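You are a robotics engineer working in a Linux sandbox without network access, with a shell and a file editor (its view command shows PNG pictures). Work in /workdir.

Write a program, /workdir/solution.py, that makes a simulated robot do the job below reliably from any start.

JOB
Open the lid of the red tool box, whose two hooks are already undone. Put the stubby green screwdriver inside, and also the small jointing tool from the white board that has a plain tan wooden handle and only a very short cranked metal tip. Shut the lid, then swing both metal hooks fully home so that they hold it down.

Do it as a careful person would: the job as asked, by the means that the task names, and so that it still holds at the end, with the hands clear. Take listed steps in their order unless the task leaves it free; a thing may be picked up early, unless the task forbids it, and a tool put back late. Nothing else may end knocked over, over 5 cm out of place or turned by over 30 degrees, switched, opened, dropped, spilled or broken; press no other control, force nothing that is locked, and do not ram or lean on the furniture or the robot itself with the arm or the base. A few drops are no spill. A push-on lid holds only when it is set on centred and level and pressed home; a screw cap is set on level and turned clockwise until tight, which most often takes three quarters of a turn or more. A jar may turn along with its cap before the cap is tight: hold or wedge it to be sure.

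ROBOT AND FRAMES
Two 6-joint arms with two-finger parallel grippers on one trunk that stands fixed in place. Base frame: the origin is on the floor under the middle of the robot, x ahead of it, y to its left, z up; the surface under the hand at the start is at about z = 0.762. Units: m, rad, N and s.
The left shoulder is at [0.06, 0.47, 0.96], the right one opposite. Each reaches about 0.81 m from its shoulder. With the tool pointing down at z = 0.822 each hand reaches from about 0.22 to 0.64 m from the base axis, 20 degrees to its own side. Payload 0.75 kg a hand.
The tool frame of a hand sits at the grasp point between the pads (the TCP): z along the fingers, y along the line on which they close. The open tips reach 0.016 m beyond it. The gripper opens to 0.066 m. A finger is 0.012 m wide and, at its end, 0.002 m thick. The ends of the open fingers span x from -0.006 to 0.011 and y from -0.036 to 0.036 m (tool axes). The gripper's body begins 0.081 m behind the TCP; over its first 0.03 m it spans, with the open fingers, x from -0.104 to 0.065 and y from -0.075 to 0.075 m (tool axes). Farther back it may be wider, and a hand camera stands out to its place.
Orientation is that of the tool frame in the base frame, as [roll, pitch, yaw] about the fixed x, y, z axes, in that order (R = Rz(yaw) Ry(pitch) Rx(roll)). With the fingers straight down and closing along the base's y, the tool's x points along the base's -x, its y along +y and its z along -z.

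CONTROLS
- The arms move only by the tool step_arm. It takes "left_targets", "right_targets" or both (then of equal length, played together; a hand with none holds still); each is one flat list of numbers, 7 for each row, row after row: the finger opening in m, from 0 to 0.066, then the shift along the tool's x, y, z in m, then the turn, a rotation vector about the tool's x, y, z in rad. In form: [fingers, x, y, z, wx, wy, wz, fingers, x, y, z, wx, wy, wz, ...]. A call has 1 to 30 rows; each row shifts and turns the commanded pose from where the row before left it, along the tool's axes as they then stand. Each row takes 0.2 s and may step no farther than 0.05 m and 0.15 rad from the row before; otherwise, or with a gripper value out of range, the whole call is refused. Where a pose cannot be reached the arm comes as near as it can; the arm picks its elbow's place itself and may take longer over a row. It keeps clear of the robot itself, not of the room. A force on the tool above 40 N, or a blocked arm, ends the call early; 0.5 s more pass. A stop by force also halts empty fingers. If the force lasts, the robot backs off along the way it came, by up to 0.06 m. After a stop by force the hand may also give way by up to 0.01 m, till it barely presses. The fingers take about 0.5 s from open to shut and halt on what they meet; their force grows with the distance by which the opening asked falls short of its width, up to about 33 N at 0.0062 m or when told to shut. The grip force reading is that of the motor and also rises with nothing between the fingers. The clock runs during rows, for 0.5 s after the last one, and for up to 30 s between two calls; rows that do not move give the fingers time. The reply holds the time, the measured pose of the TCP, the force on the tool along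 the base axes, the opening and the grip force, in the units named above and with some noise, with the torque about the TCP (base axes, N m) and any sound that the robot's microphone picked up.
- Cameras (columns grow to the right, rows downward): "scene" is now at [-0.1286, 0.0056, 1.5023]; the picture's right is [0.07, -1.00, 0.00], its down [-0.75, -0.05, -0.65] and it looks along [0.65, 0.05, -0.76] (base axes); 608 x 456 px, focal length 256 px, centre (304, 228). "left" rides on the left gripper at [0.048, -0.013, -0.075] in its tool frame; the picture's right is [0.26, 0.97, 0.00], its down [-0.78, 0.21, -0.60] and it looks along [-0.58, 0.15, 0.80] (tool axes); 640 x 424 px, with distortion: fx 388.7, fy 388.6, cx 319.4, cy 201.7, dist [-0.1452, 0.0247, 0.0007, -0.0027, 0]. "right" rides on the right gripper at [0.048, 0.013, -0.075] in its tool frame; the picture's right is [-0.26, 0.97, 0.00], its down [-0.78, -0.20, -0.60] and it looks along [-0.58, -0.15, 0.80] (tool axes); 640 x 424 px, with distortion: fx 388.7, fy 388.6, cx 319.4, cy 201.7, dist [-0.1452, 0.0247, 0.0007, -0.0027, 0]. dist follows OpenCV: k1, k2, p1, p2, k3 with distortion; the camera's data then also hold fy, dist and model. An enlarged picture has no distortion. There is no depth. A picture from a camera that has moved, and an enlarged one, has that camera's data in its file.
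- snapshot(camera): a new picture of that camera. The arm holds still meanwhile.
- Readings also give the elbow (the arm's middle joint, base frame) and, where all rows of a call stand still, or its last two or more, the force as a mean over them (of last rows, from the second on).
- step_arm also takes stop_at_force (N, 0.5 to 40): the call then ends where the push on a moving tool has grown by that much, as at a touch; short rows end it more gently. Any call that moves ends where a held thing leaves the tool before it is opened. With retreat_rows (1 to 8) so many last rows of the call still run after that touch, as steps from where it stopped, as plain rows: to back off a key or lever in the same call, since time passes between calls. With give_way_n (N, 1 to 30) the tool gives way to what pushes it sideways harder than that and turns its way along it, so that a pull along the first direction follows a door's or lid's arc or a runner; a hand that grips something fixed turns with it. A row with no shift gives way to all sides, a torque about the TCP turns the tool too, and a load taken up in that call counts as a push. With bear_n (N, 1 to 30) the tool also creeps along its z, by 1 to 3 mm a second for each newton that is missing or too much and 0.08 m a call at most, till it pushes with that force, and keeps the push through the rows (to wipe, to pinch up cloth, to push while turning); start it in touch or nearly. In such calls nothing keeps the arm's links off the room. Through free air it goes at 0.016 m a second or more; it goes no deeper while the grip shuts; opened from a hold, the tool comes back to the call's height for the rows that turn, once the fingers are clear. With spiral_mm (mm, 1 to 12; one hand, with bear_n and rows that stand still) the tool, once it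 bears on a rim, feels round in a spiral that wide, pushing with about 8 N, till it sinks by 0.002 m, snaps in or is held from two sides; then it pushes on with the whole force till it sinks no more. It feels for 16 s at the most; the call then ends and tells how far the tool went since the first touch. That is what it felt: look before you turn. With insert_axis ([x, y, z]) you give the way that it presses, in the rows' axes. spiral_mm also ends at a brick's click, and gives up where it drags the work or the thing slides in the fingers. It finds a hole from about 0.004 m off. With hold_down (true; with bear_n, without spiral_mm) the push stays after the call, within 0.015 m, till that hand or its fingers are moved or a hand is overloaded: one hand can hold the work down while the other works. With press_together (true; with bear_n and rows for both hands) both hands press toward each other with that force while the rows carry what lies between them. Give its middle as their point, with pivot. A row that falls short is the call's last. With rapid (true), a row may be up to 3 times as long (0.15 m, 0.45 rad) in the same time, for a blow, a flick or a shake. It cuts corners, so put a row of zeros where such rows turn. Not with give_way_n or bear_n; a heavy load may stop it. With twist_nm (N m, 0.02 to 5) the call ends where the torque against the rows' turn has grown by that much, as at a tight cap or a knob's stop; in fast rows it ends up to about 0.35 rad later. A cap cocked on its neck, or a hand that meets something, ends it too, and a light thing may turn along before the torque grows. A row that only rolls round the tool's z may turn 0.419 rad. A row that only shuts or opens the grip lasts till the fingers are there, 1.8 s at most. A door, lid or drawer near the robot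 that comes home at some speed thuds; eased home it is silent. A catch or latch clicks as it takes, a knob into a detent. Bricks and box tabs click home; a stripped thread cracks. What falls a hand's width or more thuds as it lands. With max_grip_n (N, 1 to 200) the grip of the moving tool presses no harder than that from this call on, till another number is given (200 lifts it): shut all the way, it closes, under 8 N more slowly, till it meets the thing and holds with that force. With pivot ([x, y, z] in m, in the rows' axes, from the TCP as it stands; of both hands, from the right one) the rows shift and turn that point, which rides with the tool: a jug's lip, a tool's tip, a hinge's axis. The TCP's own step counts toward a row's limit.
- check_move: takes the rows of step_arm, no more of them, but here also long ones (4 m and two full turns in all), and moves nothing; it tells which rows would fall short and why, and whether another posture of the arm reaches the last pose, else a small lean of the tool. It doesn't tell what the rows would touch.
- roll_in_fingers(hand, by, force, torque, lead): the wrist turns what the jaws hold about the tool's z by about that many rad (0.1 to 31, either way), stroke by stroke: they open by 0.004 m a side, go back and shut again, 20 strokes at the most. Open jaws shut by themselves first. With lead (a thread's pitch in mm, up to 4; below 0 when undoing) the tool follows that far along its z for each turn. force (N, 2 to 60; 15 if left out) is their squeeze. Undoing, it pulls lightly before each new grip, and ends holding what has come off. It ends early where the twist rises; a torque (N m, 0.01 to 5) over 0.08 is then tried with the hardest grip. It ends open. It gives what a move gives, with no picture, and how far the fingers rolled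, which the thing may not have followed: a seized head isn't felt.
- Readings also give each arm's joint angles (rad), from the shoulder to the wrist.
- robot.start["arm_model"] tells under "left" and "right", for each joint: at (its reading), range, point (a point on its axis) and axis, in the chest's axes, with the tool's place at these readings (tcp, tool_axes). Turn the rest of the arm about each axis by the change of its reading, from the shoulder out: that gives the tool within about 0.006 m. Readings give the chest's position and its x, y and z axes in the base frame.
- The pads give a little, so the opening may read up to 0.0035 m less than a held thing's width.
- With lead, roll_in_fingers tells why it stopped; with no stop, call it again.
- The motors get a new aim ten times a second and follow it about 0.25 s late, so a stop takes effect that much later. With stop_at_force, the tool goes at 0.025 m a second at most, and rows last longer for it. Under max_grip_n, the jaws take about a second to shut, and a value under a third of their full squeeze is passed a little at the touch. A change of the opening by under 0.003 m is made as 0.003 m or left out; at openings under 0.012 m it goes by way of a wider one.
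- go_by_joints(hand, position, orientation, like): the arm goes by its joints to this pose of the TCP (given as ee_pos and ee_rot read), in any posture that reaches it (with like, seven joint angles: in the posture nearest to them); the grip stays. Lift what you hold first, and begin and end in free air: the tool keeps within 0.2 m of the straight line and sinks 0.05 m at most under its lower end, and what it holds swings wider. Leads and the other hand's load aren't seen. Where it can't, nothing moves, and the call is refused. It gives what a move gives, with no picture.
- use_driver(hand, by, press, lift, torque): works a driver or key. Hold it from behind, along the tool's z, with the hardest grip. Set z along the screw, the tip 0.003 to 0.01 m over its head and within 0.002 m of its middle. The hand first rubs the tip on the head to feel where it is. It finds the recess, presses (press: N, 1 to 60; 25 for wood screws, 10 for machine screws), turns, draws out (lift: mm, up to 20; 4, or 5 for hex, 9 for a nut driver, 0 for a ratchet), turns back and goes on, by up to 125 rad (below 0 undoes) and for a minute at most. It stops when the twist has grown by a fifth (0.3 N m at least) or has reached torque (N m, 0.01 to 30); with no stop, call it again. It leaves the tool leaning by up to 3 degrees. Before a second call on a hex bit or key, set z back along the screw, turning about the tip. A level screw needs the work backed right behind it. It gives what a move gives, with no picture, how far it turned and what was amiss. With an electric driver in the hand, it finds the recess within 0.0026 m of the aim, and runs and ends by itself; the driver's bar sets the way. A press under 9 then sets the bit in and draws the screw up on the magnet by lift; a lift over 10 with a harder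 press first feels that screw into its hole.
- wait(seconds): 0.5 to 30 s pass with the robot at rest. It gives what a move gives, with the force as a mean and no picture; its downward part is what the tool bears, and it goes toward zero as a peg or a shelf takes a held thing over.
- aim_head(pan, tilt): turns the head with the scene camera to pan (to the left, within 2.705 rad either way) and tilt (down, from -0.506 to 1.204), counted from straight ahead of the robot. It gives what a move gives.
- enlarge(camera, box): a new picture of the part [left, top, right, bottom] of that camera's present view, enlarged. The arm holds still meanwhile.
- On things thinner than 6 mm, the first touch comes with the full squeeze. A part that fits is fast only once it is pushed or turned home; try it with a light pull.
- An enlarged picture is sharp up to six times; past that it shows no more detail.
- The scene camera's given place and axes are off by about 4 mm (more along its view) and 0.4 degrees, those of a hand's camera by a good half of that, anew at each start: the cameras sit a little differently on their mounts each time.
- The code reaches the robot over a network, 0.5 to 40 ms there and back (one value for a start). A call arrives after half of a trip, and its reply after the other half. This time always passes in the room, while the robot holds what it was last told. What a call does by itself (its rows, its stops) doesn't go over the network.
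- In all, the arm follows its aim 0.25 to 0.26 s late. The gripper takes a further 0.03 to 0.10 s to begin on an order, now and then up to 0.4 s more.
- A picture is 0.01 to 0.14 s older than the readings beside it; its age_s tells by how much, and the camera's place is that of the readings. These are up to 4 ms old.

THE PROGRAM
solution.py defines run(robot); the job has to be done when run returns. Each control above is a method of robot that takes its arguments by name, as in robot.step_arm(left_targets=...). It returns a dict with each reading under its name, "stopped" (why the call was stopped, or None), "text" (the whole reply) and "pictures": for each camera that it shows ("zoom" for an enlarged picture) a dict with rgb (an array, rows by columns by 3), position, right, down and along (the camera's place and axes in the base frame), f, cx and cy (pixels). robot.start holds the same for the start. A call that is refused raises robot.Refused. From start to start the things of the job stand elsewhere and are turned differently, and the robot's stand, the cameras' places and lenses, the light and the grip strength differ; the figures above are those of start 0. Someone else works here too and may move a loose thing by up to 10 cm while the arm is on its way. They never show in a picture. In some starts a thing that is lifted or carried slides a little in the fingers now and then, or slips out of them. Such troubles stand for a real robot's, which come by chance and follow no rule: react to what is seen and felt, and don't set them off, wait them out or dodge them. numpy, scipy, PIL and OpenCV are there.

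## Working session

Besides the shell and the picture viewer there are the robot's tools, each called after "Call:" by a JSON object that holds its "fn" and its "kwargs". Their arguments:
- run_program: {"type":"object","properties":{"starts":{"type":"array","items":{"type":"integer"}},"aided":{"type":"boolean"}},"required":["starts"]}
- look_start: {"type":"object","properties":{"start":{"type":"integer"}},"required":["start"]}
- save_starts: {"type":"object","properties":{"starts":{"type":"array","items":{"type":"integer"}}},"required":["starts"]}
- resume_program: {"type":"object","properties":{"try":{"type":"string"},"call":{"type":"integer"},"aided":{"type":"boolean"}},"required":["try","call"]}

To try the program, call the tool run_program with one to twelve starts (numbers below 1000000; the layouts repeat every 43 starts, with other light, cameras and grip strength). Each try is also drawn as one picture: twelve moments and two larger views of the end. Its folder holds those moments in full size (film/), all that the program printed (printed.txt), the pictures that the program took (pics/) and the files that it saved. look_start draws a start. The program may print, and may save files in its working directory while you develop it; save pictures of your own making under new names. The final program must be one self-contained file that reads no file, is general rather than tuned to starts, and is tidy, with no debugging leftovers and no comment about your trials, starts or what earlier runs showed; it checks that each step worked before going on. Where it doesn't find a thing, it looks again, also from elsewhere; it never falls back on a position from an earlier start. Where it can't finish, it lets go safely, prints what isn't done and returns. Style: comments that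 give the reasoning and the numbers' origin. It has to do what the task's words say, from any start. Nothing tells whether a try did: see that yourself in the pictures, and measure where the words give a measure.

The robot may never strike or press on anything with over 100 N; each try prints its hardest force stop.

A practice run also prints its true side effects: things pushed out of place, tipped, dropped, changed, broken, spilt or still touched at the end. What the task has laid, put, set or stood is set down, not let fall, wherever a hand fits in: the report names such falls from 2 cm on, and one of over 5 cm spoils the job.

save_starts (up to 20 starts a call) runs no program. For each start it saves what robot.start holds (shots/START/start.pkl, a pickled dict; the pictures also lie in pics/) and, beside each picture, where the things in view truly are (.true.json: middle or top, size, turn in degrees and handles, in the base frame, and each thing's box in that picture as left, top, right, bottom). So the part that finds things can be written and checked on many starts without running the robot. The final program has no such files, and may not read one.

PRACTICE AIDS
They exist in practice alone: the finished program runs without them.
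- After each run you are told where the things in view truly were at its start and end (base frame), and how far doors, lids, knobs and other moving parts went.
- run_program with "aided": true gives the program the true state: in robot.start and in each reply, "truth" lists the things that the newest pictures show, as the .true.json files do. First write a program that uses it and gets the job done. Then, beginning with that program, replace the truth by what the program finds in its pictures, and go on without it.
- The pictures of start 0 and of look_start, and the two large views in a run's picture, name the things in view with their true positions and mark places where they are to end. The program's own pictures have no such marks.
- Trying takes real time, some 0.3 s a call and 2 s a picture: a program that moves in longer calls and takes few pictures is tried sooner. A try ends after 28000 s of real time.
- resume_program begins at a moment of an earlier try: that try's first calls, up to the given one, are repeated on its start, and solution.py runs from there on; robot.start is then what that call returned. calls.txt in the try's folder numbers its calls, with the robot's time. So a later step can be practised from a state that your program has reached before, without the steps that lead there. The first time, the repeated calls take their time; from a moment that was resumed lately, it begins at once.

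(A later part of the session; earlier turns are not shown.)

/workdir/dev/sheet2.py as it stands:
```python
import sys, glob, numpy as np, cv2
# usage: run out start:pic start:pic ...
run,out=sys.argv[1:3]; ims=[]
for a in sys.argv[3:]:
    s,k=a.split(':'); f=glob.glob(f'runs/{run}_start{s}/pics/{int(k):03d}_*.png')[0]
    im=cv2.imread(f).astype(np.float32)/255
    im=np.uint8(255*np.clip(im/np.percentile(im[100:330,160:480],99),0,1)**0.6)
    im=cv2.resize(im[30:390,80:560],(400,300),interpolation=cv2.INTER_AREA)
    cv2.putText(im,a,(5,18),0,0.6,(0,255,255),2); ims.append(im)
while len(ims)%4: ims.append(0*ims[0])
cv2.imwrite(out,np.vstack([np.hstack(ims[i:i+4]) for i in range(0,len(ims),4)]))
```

```bash
cd /workdir && sed -n 300,426p src/f_job.py; grep -n "hook" src/e_things.py src/c_sight.py src/b_plans.py src/a_geom.py
```

```text
    # ------------------------------------------------------------ the tools
    def sweep(self, tool):
        """Pictures of all places where a tool may lie, each with a middle and a radius to search.

        The scene camera comes first.  Then the hands look, beginning where the tool was last, or
        else where the box hides the board from the scene camera.
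        """
        low = (TABLE + BOARD_TOP) / 2 + tool.radius
        on_tin = np.r_[self.tin, TIN_TOP + tool.radius]
        eye = self.overview.eye
        sight = self.box[:3, 3] + LID_TOP * Z - eye
        hint = self.lost.get(tool, eye + sight * (low - eye[2]) / sight[2])
        tiles = nearest_first([(np.array([0.52, y, low]), 0.28) for y in (-0.4, 0, 0.4)], hint)
        spots = [(point, 0.17) for point in
                 np.array(grid((0.31, 0.49, 0.67), np.linspace(-0.6, 0.6, 7), [low])).T]
        inside = place(self.box, [(0, y, WALL + tool.radius) for y in (-0.1, 0.1)])
        spots += [(point, 0.12) for point in inside if self.lid]
        self.park()
        for middle, radius in [(on_tin, TIN_R)] * (tool is SCREWDRIVER) + tiles:
            yield self.zoom(middle, radius + 0.04), middle, radius
        for middle, radius in nearest_first(spots + [(on_tin, TIN_R)], hint):
            with suppress(Unseen):
                yield self.view(self.side_for(middle), middle, 0.36), middle, radius

    def matches(self, tool, picture, middle, radius, yaws):
        """The best few matches as (score, state).  A lost tool is seldom far from where it was."""
        solids = box_solids(self.box, self.lid, handle=False, hooks=False) + tin_solids(self.tin)
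        found = ToolSearch(picture, tool, middle, radius).matches(yaws, tool.overs, 3, solids)
        return best_first(
            (score + SHADE * self.in_box(state)
             - 0.15 * np.linalg.norm(state[:2] - self.lost.get(tool, state)[:2]), state)
            for score, state in found)

    def find(self, tool, least=LIKELY):
        """A tool's pose, or None.  A likely match is checked at once, doubtful ones at the end."""
        doubtful = []
        for picture, middle, radius in self.sweep(tool):
            for score, state in self.matches(tool, picture, middle, radius, degrees(0, 355, 5)):
                note("  match", picture.camera, round(float(score), 2), state)
                if score > LIKELY:
                    score, pose = self.confirm(tool, picture.eye, state)
                    if score > SURE:
                        return pose
                doubtful.append((score, picture.eye, state))
        checked = best_first(self.confirm(tool, *match[1:]) for match in best_first(doubtful)[:4])
        return checked[0][1] if checked and checked[0][0] > least else None

    def confirm(self, tool, eye, state):
        """Looks at a match from another side.  Returns its score and its pose.

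        The two lines of sight cross at the tool, which tells what it lies on.
        """
        first = unit(state[:3] - eye)
        aside = unit(first * [1, 1, 0] + 1e-6)
        try:
            picture = self.view(self.side_for(state), middle_of(tool, lying(tool, state)), 0.28,
                                -Z - 0.5 * aside)
        except Unseen:
            return 0, None
        yaws = state[3] + degrees(-20, 20, 5)
        score, state = self.matches(tool, picture, state[:3], 0.04, yaws)[0]
        second = unit(state[:3] - picture.eye)
        reach = np.linalg.lstsq(np.c_[second, -first], eye - picture.eye, rcond=None)[0][0]
        # The crossing errs by a few millimetres, mostly upward, and tells little where the lines
        # are nearly parallel.
        height = picture.eye[2] + reach * second[2] if first @ second < 0.96 else state[2]
        state[:3] += second * (self.rest_height(tool, state, height) - state[2]) / second[2]
        note("  confirm", round(float(score), 2), state, round(height, 4), np.degrees(np.arccos(first @ second)).round())
        return score, lying(tool, state)

    def rest_height(self, tool, point, height):
        """The height of a tool's axis: on the level that fits a measured height, if one does."""
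        ground = TABLE + WALL * self.in_box(point)
        levels = np.array([ground, BOARD_TOP, TIN_TOP]) + tool.radius
        level = levels[levels < height + 0.006].max(initial=levels[0])
        return level if height - level < 0.012 else height - 0.004

    def in_box(self, point):
        x, y, z = place(inv(self.box), [point[:3]])[0]
        return abs(x) < HALF_W and abs(y) < HALF_L and z < RIM / 2

    def spot(self, tool, picture, least, radius=0.013):
        """Corrects a tool's place from a hand's picture, where it should score at least so much.

        Of a tool close by, so little shows that its bare place may score that much too.  So a
        clearly better match to one side, or far along, also means that it has been moved.
        """
        self.learn(picture)
        pose = self.places[tool]
        lies = yaw_of(pose) + degrees(-10, 10, 5), [pose[2, 2] < 0]
        (score, state), (rival, elsewhere) = (
            ToolSearch(picture, tool, pose[:3, 3], far).matches(*lies)[0] for far in (radius, 0.06))
        along, aside, _ = np.abs((elsewhere - state)[:3] @ turn(2, state[3])[:3, :3])
        note("  spot", round(float(score), 2), state, ((state[:3] - pose[:3, 3]) @ pose[:3, :3] * 1000).round(1), "rival", round(float(rival), 2), round(along * 1000), round(aside * 1000))
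        moved = rival > score + 0.03 and (aside > 0.008 or along > tool.half / 2)
        if moved or score + SHADE * self.in_box(state) < least:
            self.lose(tool, pose)
            raise Trouble(f"the {tool.name} is not where it was")
        self.places[tool] = lying(tool, state)

    def lose(self, tool, pose):
        self.places.pop(tool, None)
        self.lost[tool] = pose[:3, 3]

    def stow_plan(self, tool, box, enough=0.012):
        """After a miss the fingers try another site, as something may lie beside the first."""
        site = (0, 0.5, -0.5)[self.misses[tool] % 3]
        return plan_stow(tool, self.places[tool], box, self.room_for(tool, box), site, enough)

    def pick(self, tool, plan):
        side, arm, pose = plan.side, self.arms[plan.side], self.places[tool]
        path, near = inv(pose) @ plan.path, joints(side, plan.path[0])[0]
        self.spot(tool, self.view(side, middle_of(tool, pose), 0.26, near=near), 0.42)
        # The nearer pictures are from much the posture of the grip, so that the arm's own error
        # cancels.  But they show only a part of the tool, so along it they count only a quarter.
        whole = self.places[tool]
        self.travel(side, whole @ path[0])
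        self.spot(tool, self.look(side), 0.37)
        self.way_out = [partial(self.arms.follow, side, self.places[tool] @ path[1::-1], 2 * SLOW)]
        self.arms.settle(side, self.places[tool] @ path[1], 0.004)
        self.spot(tool, self.look(side), 0.33, 0.005)
        pose = self.places[tool] @ slide(0, 0.75 * (inv(self.places[tool]) @ whole)[0, 3])
        path = pose @ path
        self.lose(tool, pose)
        self.misses[tool] += 1
        self.way_out = self.letting_go(side, plan.opening, path[2::-1])
src/c_sight.py:212:def hook_scores(picture, box, end):
src/c_sight.py:213:    """How well the picture's edges fit a hook at each of HOOK_ANGLES."""
src/c_sight.py:217:        T = box @ hook_pose(end, angle)
src/b_plans.py:82:def plan_hook(box, room, end, undone=HOOK_UNDONE, seed=0):
src/b_plans.py:83:    """Push a hook's tab along its arc with one finger tip, from the angle undone to home.
src/b_plans.py:92:    hooks = box @ hook_pose(end, angles)
src/b_plans.py:94:    # A finger that came down on the hook would swing it farther open, so it gives it a wide berth.
src/b_plans.py:96:    fixed = room + box_solids(box, 0, hooks=False)
src/b_plans.py:97:    scenes = [fixed + [block(box @ hook_pose(end, undone), *part) for part in parts]] * 2
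src/b_plans.py:98:    scenes += [fixed + [block(box @ hook_pose(end, a - 0.23), *parts[3], 1.5)] for a in angles[1:]]
src/b_plans.py:104:        tips = hooks @ shift(np.stack([proud, 0 * proud + parts[3, 1, 1], radius], -1) + berth)
src/b_plans.py:107:        ahead = (-end * hooks[:, :3, 1:2] * hand[..., :3, :3]).sum(-2)
src/a_geom.py:1:"""Puts the stubby screwdriver and the short jointer into the red tool box and hooks its lid shut.
src/a_geom.py:7:The job goes in steps: open the lid, stow each tool, shut the lid, push each hook home.  Before
src/a_geom.py:25:# The tool box in its own frame: origin under its middle, x toward the hooks, y along the
src/a_geom.py:32:HOOK_Y, HOOK_Z = 0.11, 0.092       # the hooks' pivots; a hook stands upright when home
src/a_geom.py:33:HOOK_UNDONE = np.radians(52)       # an undone hook leans outward this far, unless it is knocked
src/a_geom.py:35:# A hook's boss, arm, head and thumb tab, as corners in its frame (y points outward).
src/a_geom.py:38:ENDS = -1, 1                       # the box's ends, and the hooks there, go by the sign of their y
src/a_geom.py:173:def hook_pose(end, angle):
src/a_geom.py:174:    """Frame of the hook at the box's +y or -y end: z along its arm, x out of the face."""
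src/a_geom.py:294:def box_solids(box, angle, handle=True, hooks=True):
src/a_geom.py:308:        if hooks:
```

```bash
cd /workdir && python dev/sheet2.py 061 /tmp/x061.png 736:154 737:260 738:156 739:154 740:154 741:175 742:265 751:175 752:235 756:273 763:156 768:155; sed -n 150,260p src/c_sight.py; sed -n 20,45p src/a_geom.py; sed -n 78,125p src/b_plans.py
```

```text
        return [(box, (-w, -l, 0), (w, l, LID_TOP))]
    return [(box, (-w, -l, 0), (w, l, RIM)),
            (box @ lid_pose(angle), (-w, -l, RIM), (w, l, LID_TOP))]


def handle_edges(lid, eye, step):
    """Points on the outline of the handle's straight parts, and its directions there."""
    rods = [[(0, y, BAR_Z) for y in (-0.046, 0.046)],
            *([(0, end * BAR_HALF, z) for z in (0.167, 0.181)] for end in ENDS)]
    edges = []
    for a, b in place(lid, rods):
        axis = np.linspace(a, b, 2 + int(np.linalg.norm(b - a) / step))
        aside = BAR_R * unit(np.cross(b - a, a - eye))
        edges += [np.c_[axis + s * aside, 0 * axis + unit(b - a)] for s in (-1, 1)]
    return np.hsplit(np.concatenate(edges), 2)


def box_edges(box, angle, eye, step, others=()):
    """The box's edges in sight: points, directions, and each point's way as the lid opens."""
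    parts = box_parts(box, angle)
    outlines = [cuboid_edges(*part, eye, step, 0.005) for part in parts]
    edges = []
    for index, (points, ways) in enumerate([*outlines, handle_edges(parts[-1][0], eye, step)]):
        solids = [block(*part) for other, part in enumerate(parts) if other != index]
        swing = (index > 0) * np.cross(points - place(box, [HINGE]), box[:3, 1])
        edges.append(np.c_[points, ways, swing][~hidden(eye, points, [*solids, *others])])
    return np.hsplit(np.concatenate(edges), 3)


def box_scores(picture, maps, angle, box, moves):
    """How well the picture fits the box when that is shifted by each of these moves (n, 3).

    Its edges should be edges in the picture, with red inside them.
    """
    red = np.clip(picture.redness(), 0, 0.35) * picture.free + 0.1 * (1 - picture.free)
    points, ways, _ = box_edges(box, angle, picture.eye, 0.025)
    lattice = np.array(grid((0.12, 0.88), np.linspace(0.04, 0.96, 7), (0.12, 0.88))).T
    inside = np.concatenate([place(T, low + lattice * np.subtract(high, low))
                             for T, low, high in box_parts(box, angle)])
    return (picture.edge_strength(maps, points + moves[:, None], ways).mean(1)
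            + 1.5 * sample(red, picture.pixels(inside + moves[:, None])).mean(1))


def search_box(picture, angle):
    """The best match for the box anywhere within reach, as (score, x, y, yaw)."""

    def best(maps, x, y, yaw, moves):
        scores = box_scores(picture, maps, angle, on_bench(x, y, yaw), moves)
        return scores.max(), *((x, y) + moves[scores.argmax(), :2]), yaw

    scale = picture.focal[0] / 256
    coarse, fine = picture.edge_maps(round(2 * scale)), picture.edge_maps(round(0.7 * scale))
    far = np.array(grid(np.arange(-0.14, 0.26, 0.014), np.arange(-0.45, 0.45, 0.014), [0])).T
    near = np.array(grid(*[np.linspace(-0.02, 0.02, 11)] * 2, [0])).T
    found = sorted(best(coarse, 0.4, 0, yaw, far) for yaw in degrees(-90, 266 if angle else 86, 4))
    return max(best(fine, x, y, yaw + by, near)
               for _, x, y, yaw in found[-6:] for by in degrees(-3, 3, 1.5))


HOOK_ANGLES = degrees(-10, 90, 1)


def hook_scores(picture, box, end):
    """How well the picture's edges fit a hook at each of HOOK_ANGLES."""
    maps = picture.edge_maps(1)
    scores = []
    for angle in HOOK_ANGLES:
        T = box @ hook_pose(end, angle)
        edges = [cuboid_edges(T, low, high, picture.eye, 0.002)
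                 for low, high in HOOK_PARTS * [1, end, 1]]
        points, ways = (np.concatenate(e) for e in zip(*edges))
        scores.append(picture.edge_strength(maps, points, ways).mean())
    return np.array(scores)


# ---------------------------------------------------------------- what is truly where
class Estimate:
    """A Kalman filter for the box's pose, the errors of cameras and arms, and the lid's angle.

    The hands lie some degrees from where their motors say.  An offset on each joint accounts
    for that, and every picture of the box, whose shape is known, tells something about them.
    """
    BOX = slice(0, 3)
    MOUNT = {HEAD: slice(3, 9), LEFT: slice(9, 15), RIGHT: slice(15, 21)}
    JOINTS = {LEFT: slice(21, 27), RIGHT: slice(27, 33)}
    LID = 33

    def __init__(self):
        self.x = np.zeros(34)
        head = [0.004, 0.004, 0.006] + [0.007] * 3
        hand = [0.002] * 3 + [0.004] * 3
        offsets = [0.014, 0.008, 0.012, 0.035, 0.028, 0.035]       # the wrist's are the larger
        self.P = np.diag(np.r_[1, 1, 1, head, hand, hand, offsets, offsets, 0] ** 2)
        self.random = np.random.default_rng(0)

    @property
    def box(self):
        return on_bench(*self.x[self.BOX])

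    @property
    def lid(self):
        return self.x[self.LID]

    def offsets(self, side):
        return self.x[self.JOINTS[side]]

    def set_box(self, box, spread):
        self.x[self.BOX] = *box[:2, 3], yaw_of(box)
        self.P[self.BOX] = self.P[:, self.BOX] = 0
        self.loosen_box(spread)

from scipy.ndimage import maximum_filter1d
from scipy.spatial.transform import Rotation

# ---------------------------------------------------------------- measures (m, rad)
TABLE = 0.762                      # height of the bench top, as given
# The tool box in its own frame: origin under its middle, x toward the hooks, y along the
# hinge, z up.  Measured on enlarged pictures.
HALF_W, HALF_L = 0.095, 0.2
RIM, LID_TOP, WALL = 0.12, 0.162, 0.003
HINGE = np.array([-0.097, 0, RIM])
LID_OPEN = np.radians(105)         # the lid rests on its stop here
BAR_Z, BAR_HALF, BAR_R = 0.194, 0.06, 0.006            # the lid's handle
HOOK_Y, HOOK_Z = 0.11, 0.092       # the hooks' pivots; a hook stands upright when home
HOOK_UNDONE = np.radians(52)       # an undone hook leans outward this far, unless it is knocked
PIN_Z = 0.139
# A hook's boss, arm, head and thumb tab, as corners in its frame (y points outward).
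HOOK_PARTS = np.array([[(2, -7, -7), (8, 16, 10)], [(2, 6, 10), (8, 16, 52)],
                       [(2, -8, 52), (8, 16, 64)], [(8, 8, 44), (26, 16, 64)]]) / 1000
ENDS = -1, 1                       # the box's ends, and the hooks there, go by the sign of their y
TIN_R, TIN_TOP = 0.074, 0.923      # the paint tin
BOARD_TOP = 0.78                   # the white board
CLUTTER_TOP = 0.87                 # the heads of the mixing paddles on it

# The two tools, each in a frame at the middle of its handle with x toward the tip: the handle's
# radius and half length, its outline as (x, radius), the line of the metal as (x, y), and the
# pitch and roll at which the tool comes to rest.
            options.append((min(merit(handle), merit(fork)), handle, fork))
    return max(options, key=lambda option: option[0])


def plan_hook(box, room, end, undone=HOOK_UNDONE, seed=0):
    """Push a hook's tab along its arc with one finger tip, from the angle undone to home.

    The path: standing off, a finger's width outside the tab, the arc.  The solid tab is kept
    12 mm ahead of the tip throughout, so that no other part of the hand meets it much sooner.
    Behind the box there is too little room and reach for a grid, so a random search finds the
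    hand's lean, tilt and roll and the tip's place on the tab, at both ends of the arc.
    """
    t = np.linspace(0, 1, 5)
    angles = (1 - t) * (undone + 0.25)
    hooks = box @ hook_pose(end, angles)
    parts = HOOK_PARTS * [1, end, 1]
    # A finger that came down on the hook would swing it farther open, so it gives it a wide berth.
    berth = np.outer(t == 0, [0, 0.007 * end, 0.007])
    fixed = room + box_solids(box, 0, hooks=False)
    scenes = [fixed + [block(box @ hook_pose(end, undone), *part) for part in parts]] * 2
    scenes += [fixed + [block(box @ hook_pose(end, a - 0.23), *parts[3], 1.5)] for a in angles[1:]]
    body = np.array([ball for ball in hand_balls(OPEN) if ball[2] < -0.075])

    def lay_out(states, finger):
        lean, tilt, roll, proud, radius = (np.c_[1 - t, t] @ states).transpose(2, 0, 1)
        hand = turn(2, yaw_of(box)) @ turn(0, -end * lean) @ turn(1, tilt) @ DOWN @ turn(2, roll)
        tips = hooks @ shift(np.stack([proud, 0 * proud + parts[3, 1, 1], radius], -1) + berth)
        arc = shift(tips[..., :3, 3]) @ hand @ shift(-TIP - finger * Y * OPEN / 2)
        # The tip pushes best with its end or its flat pad, so either should face along the arc.
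        ahead = (-end * hooks[:, :3, 1:2] * hand[..., :3, :3]).sum(-2)
        facing = np.hypot(np.maximum(ahead[..., 2], 0), np.maximum(-finger * ahead[..., 1], 0))
        cost = (0.01 * (1 - facing) + 80 * (proud - 0.018) ** 2 + 80 * (radius - 0.051) ** 2
                + 0.0005 * lean ** 2).max(1) + 0.003 * np.ptp(states, axis=1).sum(1)
        # The gripper's body may jut out over the board, so it keeps 10 mm above what lies there.
        lowest = (place(arc, body[:, :3])[..., 2] - body[:, 3]).min((1, 2))
        cost += np.maximum(CLUTTER_TOP + 0.01 - lowest, 0)
        return chain(arc[:, 0] @ slide(2, -0.06), arc), cost

    random, plans = np.random.default_rng(seed), []
    for side, finger in itertools.product(NAME, (-1, 1)):
        states = random.uniform([-0.5, -0.3, -np.pi, 0.018, 0.051], [1.5, 0.8, np.pi, 0.022, 0.056],
                                (1000, 1, 5)).repeat(2, 1)
        for spread in np.geomspace(1, 0.05, 8):
            paths, cost = lay_out(states, finger)
            worth = merits(side, paths, [OPEN] * 6, scenes) - cost
            best = np.argsort(-worth)[:12]
            if worth[best[0]] < -0.02 - 0.1 * spread:
                break
```

View /tmp/x061.png

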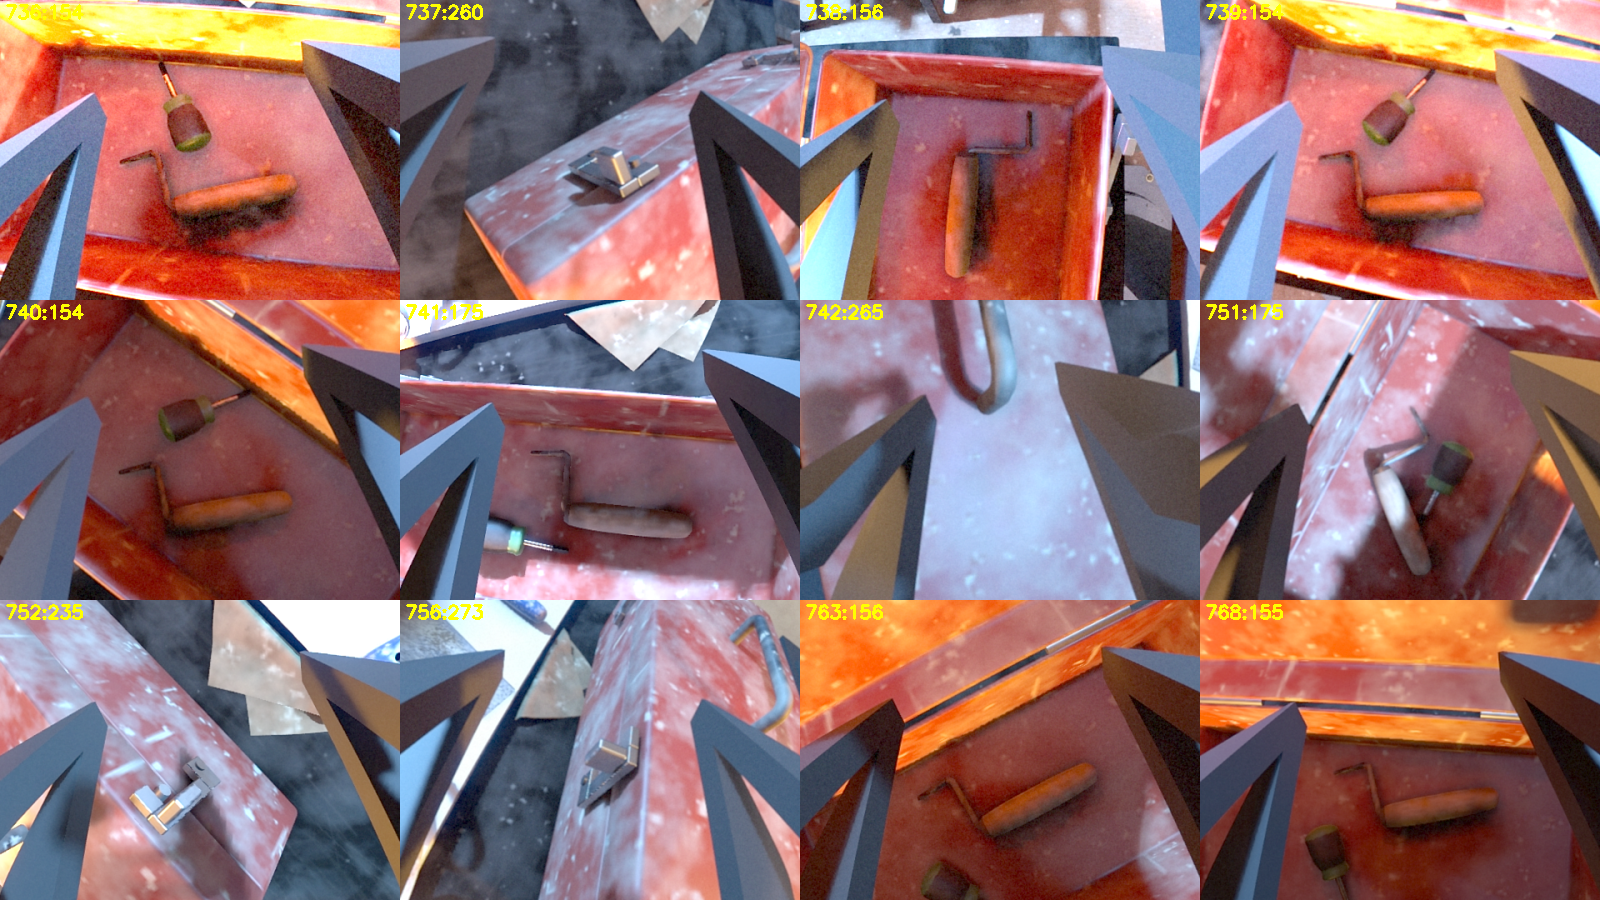

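```bash
cd /workdir && python dev/sheet2.py 061 /tmp/x061b.png 737:167 737:201 738:118 742:182 742:248 752:161 752:195 756:148 756:216; for s in 737 742 752 756; do ls runs/061_start$s/pics/*.png | xargs -n1 basename | tr '\n' ' ' | sed 's/.png//g'; echo; done; cat dev/n7.py; cat dev/n5.py
```

```text
000_left 000_right 000_scene 005_zoom 006_zoom 008_zoom 012_left 015_left 022_right 026_right 029_zoom 030_zoom 032_zoom 036_left 039_zoom 040_zoom 042_zoom 046_right 050_zoom 051_zoom 057_right 073_zoom 074_zoom 080_right 088_left 104_zoom 105_zoom 110_left 113_left 116_left 127_zoom 128_zoom 129_zoom 134_left 137_zoom 138_zoom 142_left 145_left 147_left 156_left 167_left 170_zoom 171_zoom 177_right 180_right 182_right 192_right 201_right 204_zoom 205_zoom 211_right 228_zoom 229_zoom 234_right 243_right 247_zoom 248_zoom 251_left 260_left 265_zoom 266_zoom 
000_left 000_right 000_scene 006_zoom 007_zoom 008_zoom 012_left 015_left 021_right 025_right 029_zoom 030_zoom 032_zoom 036_left 039_zoom 040_zoom 042_zoom 046_right 050_zoom 051_zoom 057_right 067_left 083_zoom 084_zoom 089_left 092_left 094_left 107_zoom 108_zoom 109_zoom 110_zoom 115_left 119_zoom 120_zoom 125_left 133_right 149_zoom 150_zoom 155_left 158_left 160_left 170_left 171_zoom 182_left 185_zoom 186_zoom 191_right 194_right 196_right 208_zoom 209_zoom 210_zoom 215_right 218_zoom 219_zoom 223_right 226_right 228_right 237_right 248_right 251_zoom 252_zoom 256_left 265_right 280_zoom 281_zoom 284_left 294_zoom 295_zoom 296_zoom 300_right 310_zoom 311_zoom 312_zoom 
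000_left 000_right 000_scene 005_zoom 006_zoom 008_zoom 012_left 015_left 021_right 025_right 028_zoom 029_zoom 031_zoom 035_left 038_zoom 039_zoom 041_zoom 045_right 049_zoom 050_zoom 056_right 070_zoom 071_zoom 077_right 085_left 102_zoom 103_zoom 107_right 114_left 130_zoom 131_zoom 136_right 139_right 141_right 150_right 161_right 164_zoom 165_zoom 169_right 172_right 174_right 184_right 195_right 198_zoom 199_zoom 204_right 220_zoom 221_zoom 226_right 235_right 238_zoom 239_zoom 244_left 253_left 257_zoom 258_zoom 
000_left 000_right 000_scene 006_zoom 007_zoom 008_zoom 012_left 016_left 022_right 026_right 029_zoom 030_zoom 032_zoom 036_left 040_zoom 041_zoom 043_zoom 044_zoom 048_right 052_zoom 053_zoom 059_left 070_right 085_zoom 086_zoom 092_right 099_left 117_zoom 118_zoom 123_left 126_left 129_left 137_left 148_left 152_zoom 153_zoom 158_right 161_right 163_right 174_zoom 175_zoom 176_zoom 181_right 184_zoom 185_zoom 189_right 192_right 194_right 204_right 205_zoom 216_right 219_zoom 220_zoom 225_right 241_zoom 242_zoom 246_right 256_right 259_zoom 260_zoom 263_left 273_left 276_zoom 277_zoom 
import pickle,numpy as np
np.set_printoptions(precision=1,suppress=True,linewidth=150)
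R=pickle.load(open('/tmp/hookres0.pkl','rb'))+pickle.load(open('/tmp/hookres1.pkl','rb')); R=[r for r in R if r['true']<19]
y,z=[a.ravel() for a in np.meshgrid(np.arange(-6,6.1,1),np.arange(-5,5.1,1),indexing='ij')]; A=np.arange(-12,21)
for cam in 'head','hand':
  S=[r for r in R if (r['cam']==0)==(cam=='head')]; print(cam,len(S))
  for key in S[0]['T']:
    for pen in 1,0.003,0.001,0:
        e=np.array([A[(r['T'][key]-pen*(y*y+z*z)).max(1).argmax()]-r['true'] for r in S])
        print('  slack,hide',key,'pen',pen,'mean %.2f sd %.2f'%(e.mean(),e.std()),np.percentile(e,[0,2,10,50,90,98,100]))
from n1 import *
out=[]
for f in sorted(glob.glob('/workdir/runs/04[1-8]*/log.pkl')+glob.glob('/workdir/runs/0[56]*/log.pkl')):
    L=pickle.load(open(f,'rb'))
    for e in L:
        if not e['what'].startswith(('check_hook','shut_hook')): continue
        p=pic(e); box=e['box']
        # the end looked at
        c=[np.linalg.norm(p.pixels(place(box,[[HALF_W,end*HOOK_Y,0.12]]))[0]-np.array(p.rgb.shape[1::-1])/2) for end in ENDS]
        end=ENDS[int(np.argmin(c))]
        at=place(box,[[HALF_W,end*HOOK_Y,0.12]])[0]
        hs=[t for n,t in e['truth'].items() if 'hook' in n and np.linalg.norm(np.array(t['centre'])-at)<0.06 and t['call']==e['call']]
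        if not hs or hs[0]['now']>45: continue
        out.append(dict(name=f.split('/')[-2],end=end,true=hs[0]['now'],e={k:e[k] for k in ('data','jpg','camera','motors','pose','free','box')}))
pickle.dump(out,open('/tmp/hookset.pkl','wb'))
print(len(out),sum(o['e']['camera']==0 for o in out),sorted(o['true'] for o in out if o['true']>0.5))
```

View /tmp/x061b.png

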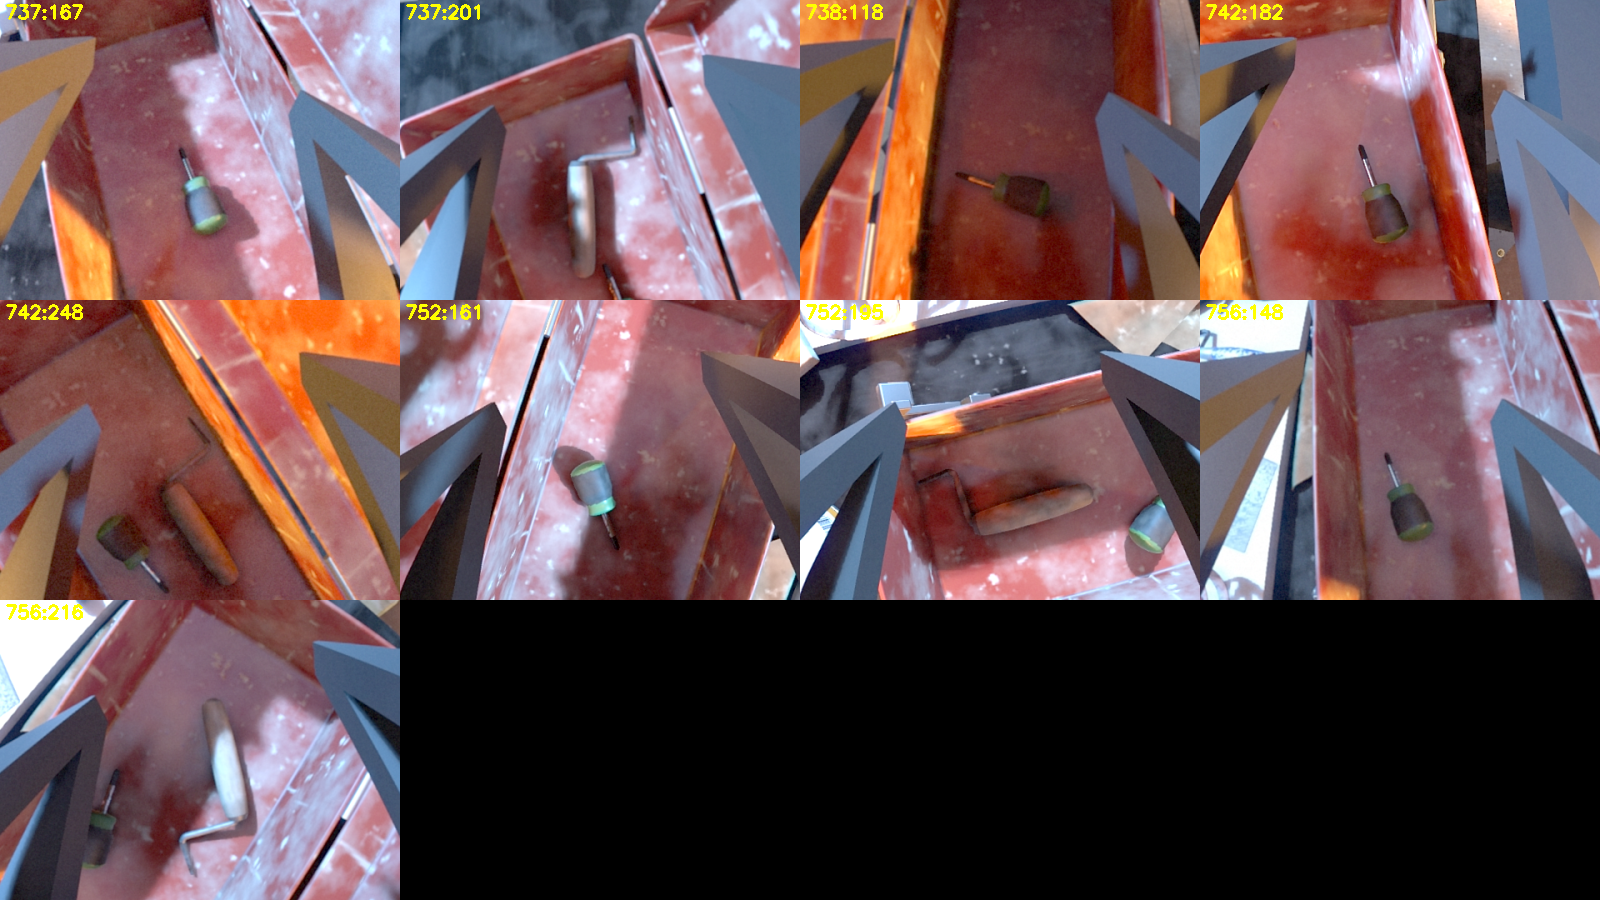

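```bash
cd /workdir && cat dev/n1.py dev/n6.py hk.sh; cat dev/z_log.py; sed -n 1,150p src/c_sight.py
```

```text
import sys,glob,pickle,importlib.util,numpy as np,cv2
sys.path.insert(0,'/workdir')
src=''.join(open(f).read() for f in sorted(glob.glob('/workdir/src/[a-y]_*.py')))
G={'note':lambda *a:None}; exec(src,G); globals().update(G)
def pic(e):
    d=dict(e['data']); d['rgb']=cv2.imdecode(e['jpg'],1)
    p=Picture(d,e['camera'],e['motors']); p.pose=e['pose']
    p.free=np.unpackbits(e['free'])[:p.free.size].reshape(p.free.shape).astype(np.float32); return p
def picks(pattern):
    for f in sorted(glob.glob(pattern)):
        L=pickle.load(open(f,'rb')); i=0
        while i<len(L)-2:
            w=L[i]['what']
            if w.startswith('pick') and all(L[i+k]['what']==w and L[i+k]['camera']!=0 for k in range(3)):
                yield f.split('/')[-2],(JOINTER if 'jointer' in w else SCREWDRIVER),L[i:i+3]; i+=3
            else: i+=1
if __name__=='__main__':
    out=[]; rng=np.random.default_rng(0)
    for name,tool,es in picks(sys.argv[1]):
        e=es[2]; p=pic(e); pose=e['places'][tool.name]; yaws=yaw_of(pose)+degrees(-10,10,5); ov=[pose[2,2]<0]
        def near(at,r): return ToolSearch(p,tool,at,r).matches(yaws,ov)[0]
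        def off(st,at): return (st[:3]-at)@pose[:3,:3]
        at=pose[:3,3]; s,st=near(at,0.005); w,wt=near(at,0.05)
        row=dict(name=name,tool=tool.name,s=s,w=w,woff=off(wt,st[:3]),moved=[])
        for _ in range(5):
            a=rng.uniform(0,6.3); d=rng.uniform(0.02,0.06); at2=st[:3]+d*np.array([np.cos(a),np.sin(a),0])
            s2,st2=near(at2,0.005); w2,wt2=near(at2,0.05)
            row['moved'].append((off(st,at2),s2,w2,off(wt2,at2)))
        out.append(row)
    pickle.dump(out,open(sys.argv[2],'wb'))
from n1 import *
H=pickle.load(open('/tmp/hookset.pkl','rb'))
A=degrees(-12,20,1)
def table(p,box,end,slack,hide,moves,angles=A):
    maps=p.edge_maps(slack); out=[]
    for a in angles:
        T=box@hook_pose(end,a); parts=HOOK_PARTS*[1,end,1]; P=[];W=[]
        for i,(lo,hi) in enumerate(parts):
            pts,w=cuboid_edges(T,lo,hi,p.eye,0.002)
            if hide:
                keep=~hidden(p.eye,pts,[block(T,*q) for j,q in enumerate(parts) if j!=i]); pts,w=pts[keep],w[keep]
            P.append(pts);W.append(w)
        P=np.concatenate(P);W=np.concatenate(W)
        out.append(p.edge_strength(maps,P+moves[:,None],W).mean(1))
    return np.array(out)
if __name__=='__main__':
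    y,z=grid(np.arange(-6,6.1,1),np.arange(-5,5.1,1)); R=[]
    for h in H[int(sys.argv[1])::2]:
        p=pic(h['e']); box=h['e']['box']; moves=0.001*np.c_[0*y,y,z]@box[:3,:3].T
        R.append(dict(name=h['name'],end=h['end'],true=h['true'],cam=h['e']['camera'],T={(s,k):table(p,box,h['end'],s,k,moves) for s in (0,1) for k in (0,1)}))
    pickle.dump(R,open(f'/tmp/hookres{sys.argv[1]}.pkl','wb'))
for d in /workdir/runs/$1_*; do echo -n "$(basename $d) L$(( ${d##*start} % 43 )) "; grep "hook pressed\|\] hook -\?1 " $d/notes.txt | sed 's/.*pressed//; s/.*hook -\?1 [0-9.]* [0-9.]* / -> /' | awk '{gsub(/[][]/,""); if ($1=="->") printf "%s | ", $2; else printf "(%.0f %.0f %.0f) ", $1,$2,$3}'; echo; done


# ======== development only: logging ========
import pickle, time, traceback
LOG = []; WHAT = ['']; TRUTH = {}; CALLS = [0]
np.set_printoptions(precision=3, suppress=True, linewidth=160)
def _note(*a):
    with open('notes.txt', 'a') as f: f.write('[%d] ' % CALLS[0] + ' '.join(str(x) for x in a) + '\n')
_print = print_ = print; note = _note
def print(*a): _note(*a); _print(*a)
class Spy:
    def __init__(s, r): s.r = r; s.start = r.start; s.Refused = r.Refused; s.eat(r.start)
    def eat(s, rep):
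        for t in rep.get('truth') or []:
            old = TRUTH.get(t['name']); TRUTH[t['name']] = t; t['call'] = CALLS[0]
            if old and 'centre' in t and t['name'] not in ('tool box lid',) and 'hook' not in t['name'] and np.linalg.norm(np.subtract(old['centre'], t['centre'])) > 0.006: _note('  truth', t['name'], old['centre'], '->', t['centre'], t.get('yaw'))
    def __getattr__(s, n):
        def f(**k):
            CALLS[0] += 1; rep = getattr(s.r, n)(**k); s.eat(rep)
            if rep.get('stopped'): _note('STOPPED', rep['stopped'])
            for l in rep['text'].split('\n'):
                if any(w in l for w in ('sound', 'heard', 'hear', 'short', 'out of reach')): _note('TEXT', l[:200])
            if n == 'step_arm':
                s.last = rep
                if WHAT[0].startswith(('open_lid', 'shut_', 'take_', 'slide')) and 'tool box' in TRUTH:
                    t = TRUTH['tool box']; hs = [h for h in ('left', 'right') if h + '_targets' in k]
                    with open('trace.txt', 'a') as f: print_(CALLS[0], WHAT[0], len(k[hs[0] + '_targets']) // 7, hs[0][0], np.round(np.array(rep[hs[0] + '_ee_pos']) * 1000, 1), 'box', np.round(np.array(t['centre']) * 1000).astype(int), t['yaw'], 'lid', TRUTH['tool box lid']['now'], 'F', round(np.linalg.norm(rep[hs[0] + '_force'])), [v['now'] for n_, v in TRUTH.items() if 'hook' in n_ and 'now' in v], file=f)
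                F = max(np.linalg.norm(rep[h + '_force']) for h in ('left', 'right'))
                if F > 30: _note('force', round(F))
            return rep
        return f
def _wrap(cls, name, fmt=None):
    old = getattr(cls, name)
    def f(self, *a, **k):
        t = time.process_time()
        if not fmt: WHAT[0] = name + ''.join(' ' + x.name for x in a if hasattr(x, 'name')); _note('>', name, *[getattr(x, 'name', x) for x in a if not isinstance(x, (np.ndarray, Plan))])
        r = old(self, *a, **k)
        if fmt: fmt(self, r, *a, **k)
        return r
    setattr(cls, name, f)
def _dev(self, p, data, camera):
    LOG.append(dict(call=CALLS[0], data={k: v for k, v in data.items() if k != 'rgb'}, jpg=cv2.imencode('.png', data['rgb'])[1], camera=camera, motors=p.motors, pose=p.pose, x=self.estimate.x.copy(), P=self.estimate.P.copy(), free=np.packbits(p.free > 0.99), lid=self.lid, truth=dict(TRUTH), places={t.name: p for t, p in self.places.items()}, tin=self.tin, held=self.held and (self.held.tool.name, self.held.side, self.held.grasp), hands={s: (a.pose, a.width) for s, a in self.arms.items()}, box=self.box, what=WHAT[0]))
    p.entry = LOG[-1]
def _learn(self, ok, p):
    e = ''
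    if 'tool box' in TRUTH: e = ((self.box[:2, 3] - TRUTH['tool box']['centre'][:2]) * 1000).round(1), 'lid', TRUTH['tool box lid']['now']
    p.entry['pose'] = p.pose; p.entry['box'] = self.box
    _note('  learn', p.camera, ok, np.round(getattr(self.estimate, 'support', 0), 2), 'box', self.estimate.x[:2].round(4), np.degrees(self.estimate.x[2]).round(1), e); self.estimate.support = 0
_wrap(Job, 'develop', _dev); _wrap(Job, 'learn', _learn)
for n in ('survey', 'open_lid', 'shut_lid', 'pick', 'put', 'find', 'shut_hook', 'slide_box', 'calibrate', 'stow', 'take_handle', 'check_hook'): _wrap(Job, n)
_run = run
def run(robot):
    try: _run(Spy(robot))
    except Exception: _print(traceback.format_exc()[-700:]); _note(traceback.format_exc())
    finally: pickle.dump(LOG, open('log.pkl', 'wb')); _note('cpu', round(time.process_time()))


# ---------------------------------------------------------------- pictures
HEAD = 0                           # the scene camera, beside LEFT and RIGHT


class Picture:
    """A picture with its lens, its camera's given pose and the best estimate of the true one."""

    def __init__(self, data, camera, motors):
        self.rgb, self.camera, self.motors = data["rgb"], camera, motors
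        self.given = shift(data["position"])
        axes = np.array([data["right"], data["down"], data["along"]]).T
        self.given[:3, :3] = Rotation.from_matrix(axes).as_matrix()
        self.pose = self.given
        self.focal = np.array([data["f"], data.get("fy", data["f"])])
        self.centre = np.array([data["cx"], data["cy"]]) - 0.5
        self.dist = np.array(data.get("dist", np.zeros(5)), float)
        # The square root evens out contrast between the lamps' glare and the shadows.
        self.tone = cv2.GaussianBlur(np.sqrt(self.rgb.astype(np.float32) + 4), (0, 0), 1.0)
        self.free = np.ones(self.rgb.shape[:2], np.float32)

    @property
    def eye(self):
        return self.pose[:3, 3]

    def pixels(self, points, pose=None):
        pose = self.pose if pose is None else pose
        d = (points - pose[:3, 3]) @ pose[:3, :3]
        depth = np.maximum(d[..., 2], 1e-4)
        x, y = d[..., 0] / depth, d[..., 1] / depth
        k1, k2, p1, p2 = self.dist[:4]
        r = np.minimum(x * x + y * y, 2)           # the lens model holds only near the picture
        k = 1 + r * (k1 + r * k2)
        tangential = np.minimum(r, 1) < 1
        uv = np.stack([x * k + tangential * (2 * p1 * x * y + p2 * (r + 2 * x * x)),
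                       y * k + tangential * (2 * p2 * x * y + p1 * (r + 2 * y * y))], -1)
        return np.clip(uv * self.focal + self.centre, -1e4, 1e4)

    def rays(self, uv):
        """Unit lines of sight through pixels (n, 2)."""
        flat = cv2.undistortPoints(((uv - self.centre) / self.focal)[:, None], np.eye(3), self.dist)
        return unit(np.c_[flat[:, 0], np.ones(len(uv))]) @ self.pose[:3, :3].T

    def mask(self, centres, radii):
        """Marks what these balls cover, with a margin that grows with their distance."""
        height, width = self.free.shape
        u, v = np.meshgrid(np.arange(1.5, width, 4), np.arange(1.5, height, 4))
        far = np.linalg.norm(centres - self.eye, axis=1)
        radii = radii + 0.002 + 0.015 * far
        ahead = far > radii + 0.012                # the camera itself sits within some
        cosines = self.rays(np.c_[u.ravel(), v.ravel()]) @ unit(centres - self.eye)[ahead].T
        covered = (cosines > np.sqrt(1 - (radii / far)[ahead] ** 2)).any(1).reshape(u.shape)
        self.free = cv2.resize(np.float32(~covered), (width, height))

    def shows(self, points):
        return sample(self.free, self.pixels(points)) > 0.99

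    def from_above(self, middle, radius, pixel):
        """What a camera in this place would see of a level square if it looked straight down."""
        steps = np.arange(-radius, radius, pixel)
        x, y = np.meshgrid(middle[0] + steps, middle[1] - steps)
        uv = self.pixels(np.stack([x, y, 0 * x + middle[2]], -1))
        blur = 0.4 * pixel * self.focal[0] / np.linalg.norm(middle - self.eye)
        top = Picture(dict(rgb=sample(cv2.GaussianBlur(self.rgb, (0, 0), blur), uv),
                           position=self.eye, right=X, down=-Y, along=-Z,
                           f=(self.eye[2] - middle[2]) / pixel,
                           cx=(self.eye[0] - x[0, 0]) / pixel + 0.5,
                           cy=(y[0, 0] - self.eye[1]) / pixel + 0.5), self.camera, self.motors)
        top.free = cv2.erode(sample(self.free, uv), np.ones((3, 3)))
        return top

    def normals(self, points, ways):
        """Pixels of points on edges, and the directions across those edges in the picture."""
        uv = self.pixels(points)
        along = unit(self.pixels(points + 1e-4 * ways) - uv + 1e-12)
        return uv, along[..., ::-1] * [1, -1]

    def edge_maps(self, slack):
        """Edge strength, 0 to 1, across each of 12 directions, within slack pixels."""
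        gx, gy = (cv2.Sobel(self.tone, -1, *d) / 4 for d in ((1, 0), (0, 1)))
        maps = []
        for a in degrees(0, 165, 15):
            c, s = np.float32([np.cos(a), np.sin(a)])
            across = np.linalg.norm(gx * c + gy * s, axis=2)
            across = np.maximum(across - np.linalg.norm(gy * c - gx * s, axis=2), 0)
            strength = np.where(self.free > 0.99, across / (across + 1), 0.15)
            maps.append(cv2.dilate(strength, np.ones((2 * slack + 1,) * 2, np.uint8)))
        return np.array(maps)

    def edge_strength(self, maps, points, ways):
        uv, normal = self.normals(points, ways)
        u, v = np.moveaxis(np.rint(uv).astype(int), -1, 0)
        inside = (u >= 0) & (v >= 0) & (u < maps.shape[2]) & (v < maps.shape[1])
        return np.where(inside, maps[direction_bins(normal), v * inside, u * inside], 0.15)

    def redness(self):
        """Red over green: the box's paint keeps this under the blue lamp as under the orange."""
        red, green = self.tone[..., 0] ** 2, self.tone[..., 1] ** 2
        return (red - green) / (red + green + 20)


def direction_bins(normals):
    return np.rint(np.arctan2(normals[..., 1], normals[..., 0]) * 12 / np.pi).astype(int) % 12


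def sample(image, uv, outside=0):
    """The image's values at pixels (..., 2)."""
    flat = np.float32(uv).reshape(-1, 2)
    padded = np.resize(flat, (len(flat) // 1000 + 1, 1000, 2))
    values = cv2.remap(image, padded, None, cv2.INTER_LINEAR, borderValue=(outside,) * 4)
    return values.reshape(-1, *image.shape[2:])[:len(flat)].reshape(uv.shape[:-1] + image.shape[2:])


def hidden(eye, points, solids):
    """Whether a solid stands between the eye and each point."""
    result = np.zeros(len(points), bool)
    for into, half, _ in solids:
        start = into[:3, :3] @ eye + into[:3, 3]
        way = place(into, points) - start + 1e-12
        near, far = np.sort([(-half - start) / way, (half - start) / way], 0)
        result |= (near.max(1) < np.minimum(far.min(1), 0.99)) & (far.min(1) > 0)
    return result


def cuboid_edges(T, low, high, eye, step, radius=0.0):
    """Points on the edges of a cuboid that face the eye, and those edges' directions."""
    eye = place(inv(T), [eye])[0]
    low, high = np.minimum(low, high), np.maximum(low, high)
    points, ways = [np.zeros((0, 3))], [np.zeros((0, 3))]      # from inside, none faces it
    for a, sb, sc in itertools.product(range(3), (-1, 1), (-1, 1)):
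        way, faces = np.eye(3)[a], np.eye(3)[[(a + 1) % 3, (a + 2) % 3]] * [[sb], [sc]]
        out = faces.sum(0)
        corner = np.where(out > 0, high, low) * np.abs(out)
        facing = faces @ (eye - corner) > 0
        if facing.any():
            # A rounded edge shows its middle between two faces, else where sight grazes it.
            bulge = unit(out if facing.all() else np.cross(way, eye - corner))
            bulge *= np.sign(bulge @ out)
            t = np.arange(low[a] + 2 * radius + step / 2, high[a] - 2 * radius, step)
            points.append(corner + radius * (bulge - out) + np.outer(t, way))
            ways.append(np.tile(way, (len(t), 1)))
    return place(T, np.concatenate(points)), np.concatenate(ways) @ T[:3, :3].T


def box_parts(box, angle):
    """The box as one cuboid, or as two with its lid open."""
    w, l = HALF_W, HALF_L
    if angle < 0.1:
        return [(box, (-w, -l, 0), (w, l, LID_TOP))]
```

```bash
cd /workdir && ls runs/061_start736/ runs/061_start736/pics | tail -22; cat runs/061_start737/*.txt | grep -i hook | head; ls runs | sed 's/_start.*//' | uniq -c | tail -22 | tr '\n' ' '
```

```text
171_left.json
171_left.png
188_zoom.json
188_zoom.png
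189_zoom.json
189_zoom.png
194_left.json
194_left.png
204_zoom.json
204_zoom.png
205_zoom.json
205_zoom.png
206_zoom.json
206_zoom.png
209_right.json
209_right.png
219_zoom.json
219_zoom.png
220_zoom.json
220_zoom.png
221_zoom.json
221_zoom.png
Both tools are in the box, the lid is shut and both hooks are home. The box stands 2.0 cm from its place.
      1 040      12 041      12 042       8 043      12 044       1 045      12 046       1 047      10 048       1 049       1 050       8 051       6 052      10 053      12 054      12 055       1 056       1 057       1 058       2 059      12 060      12 061 
```

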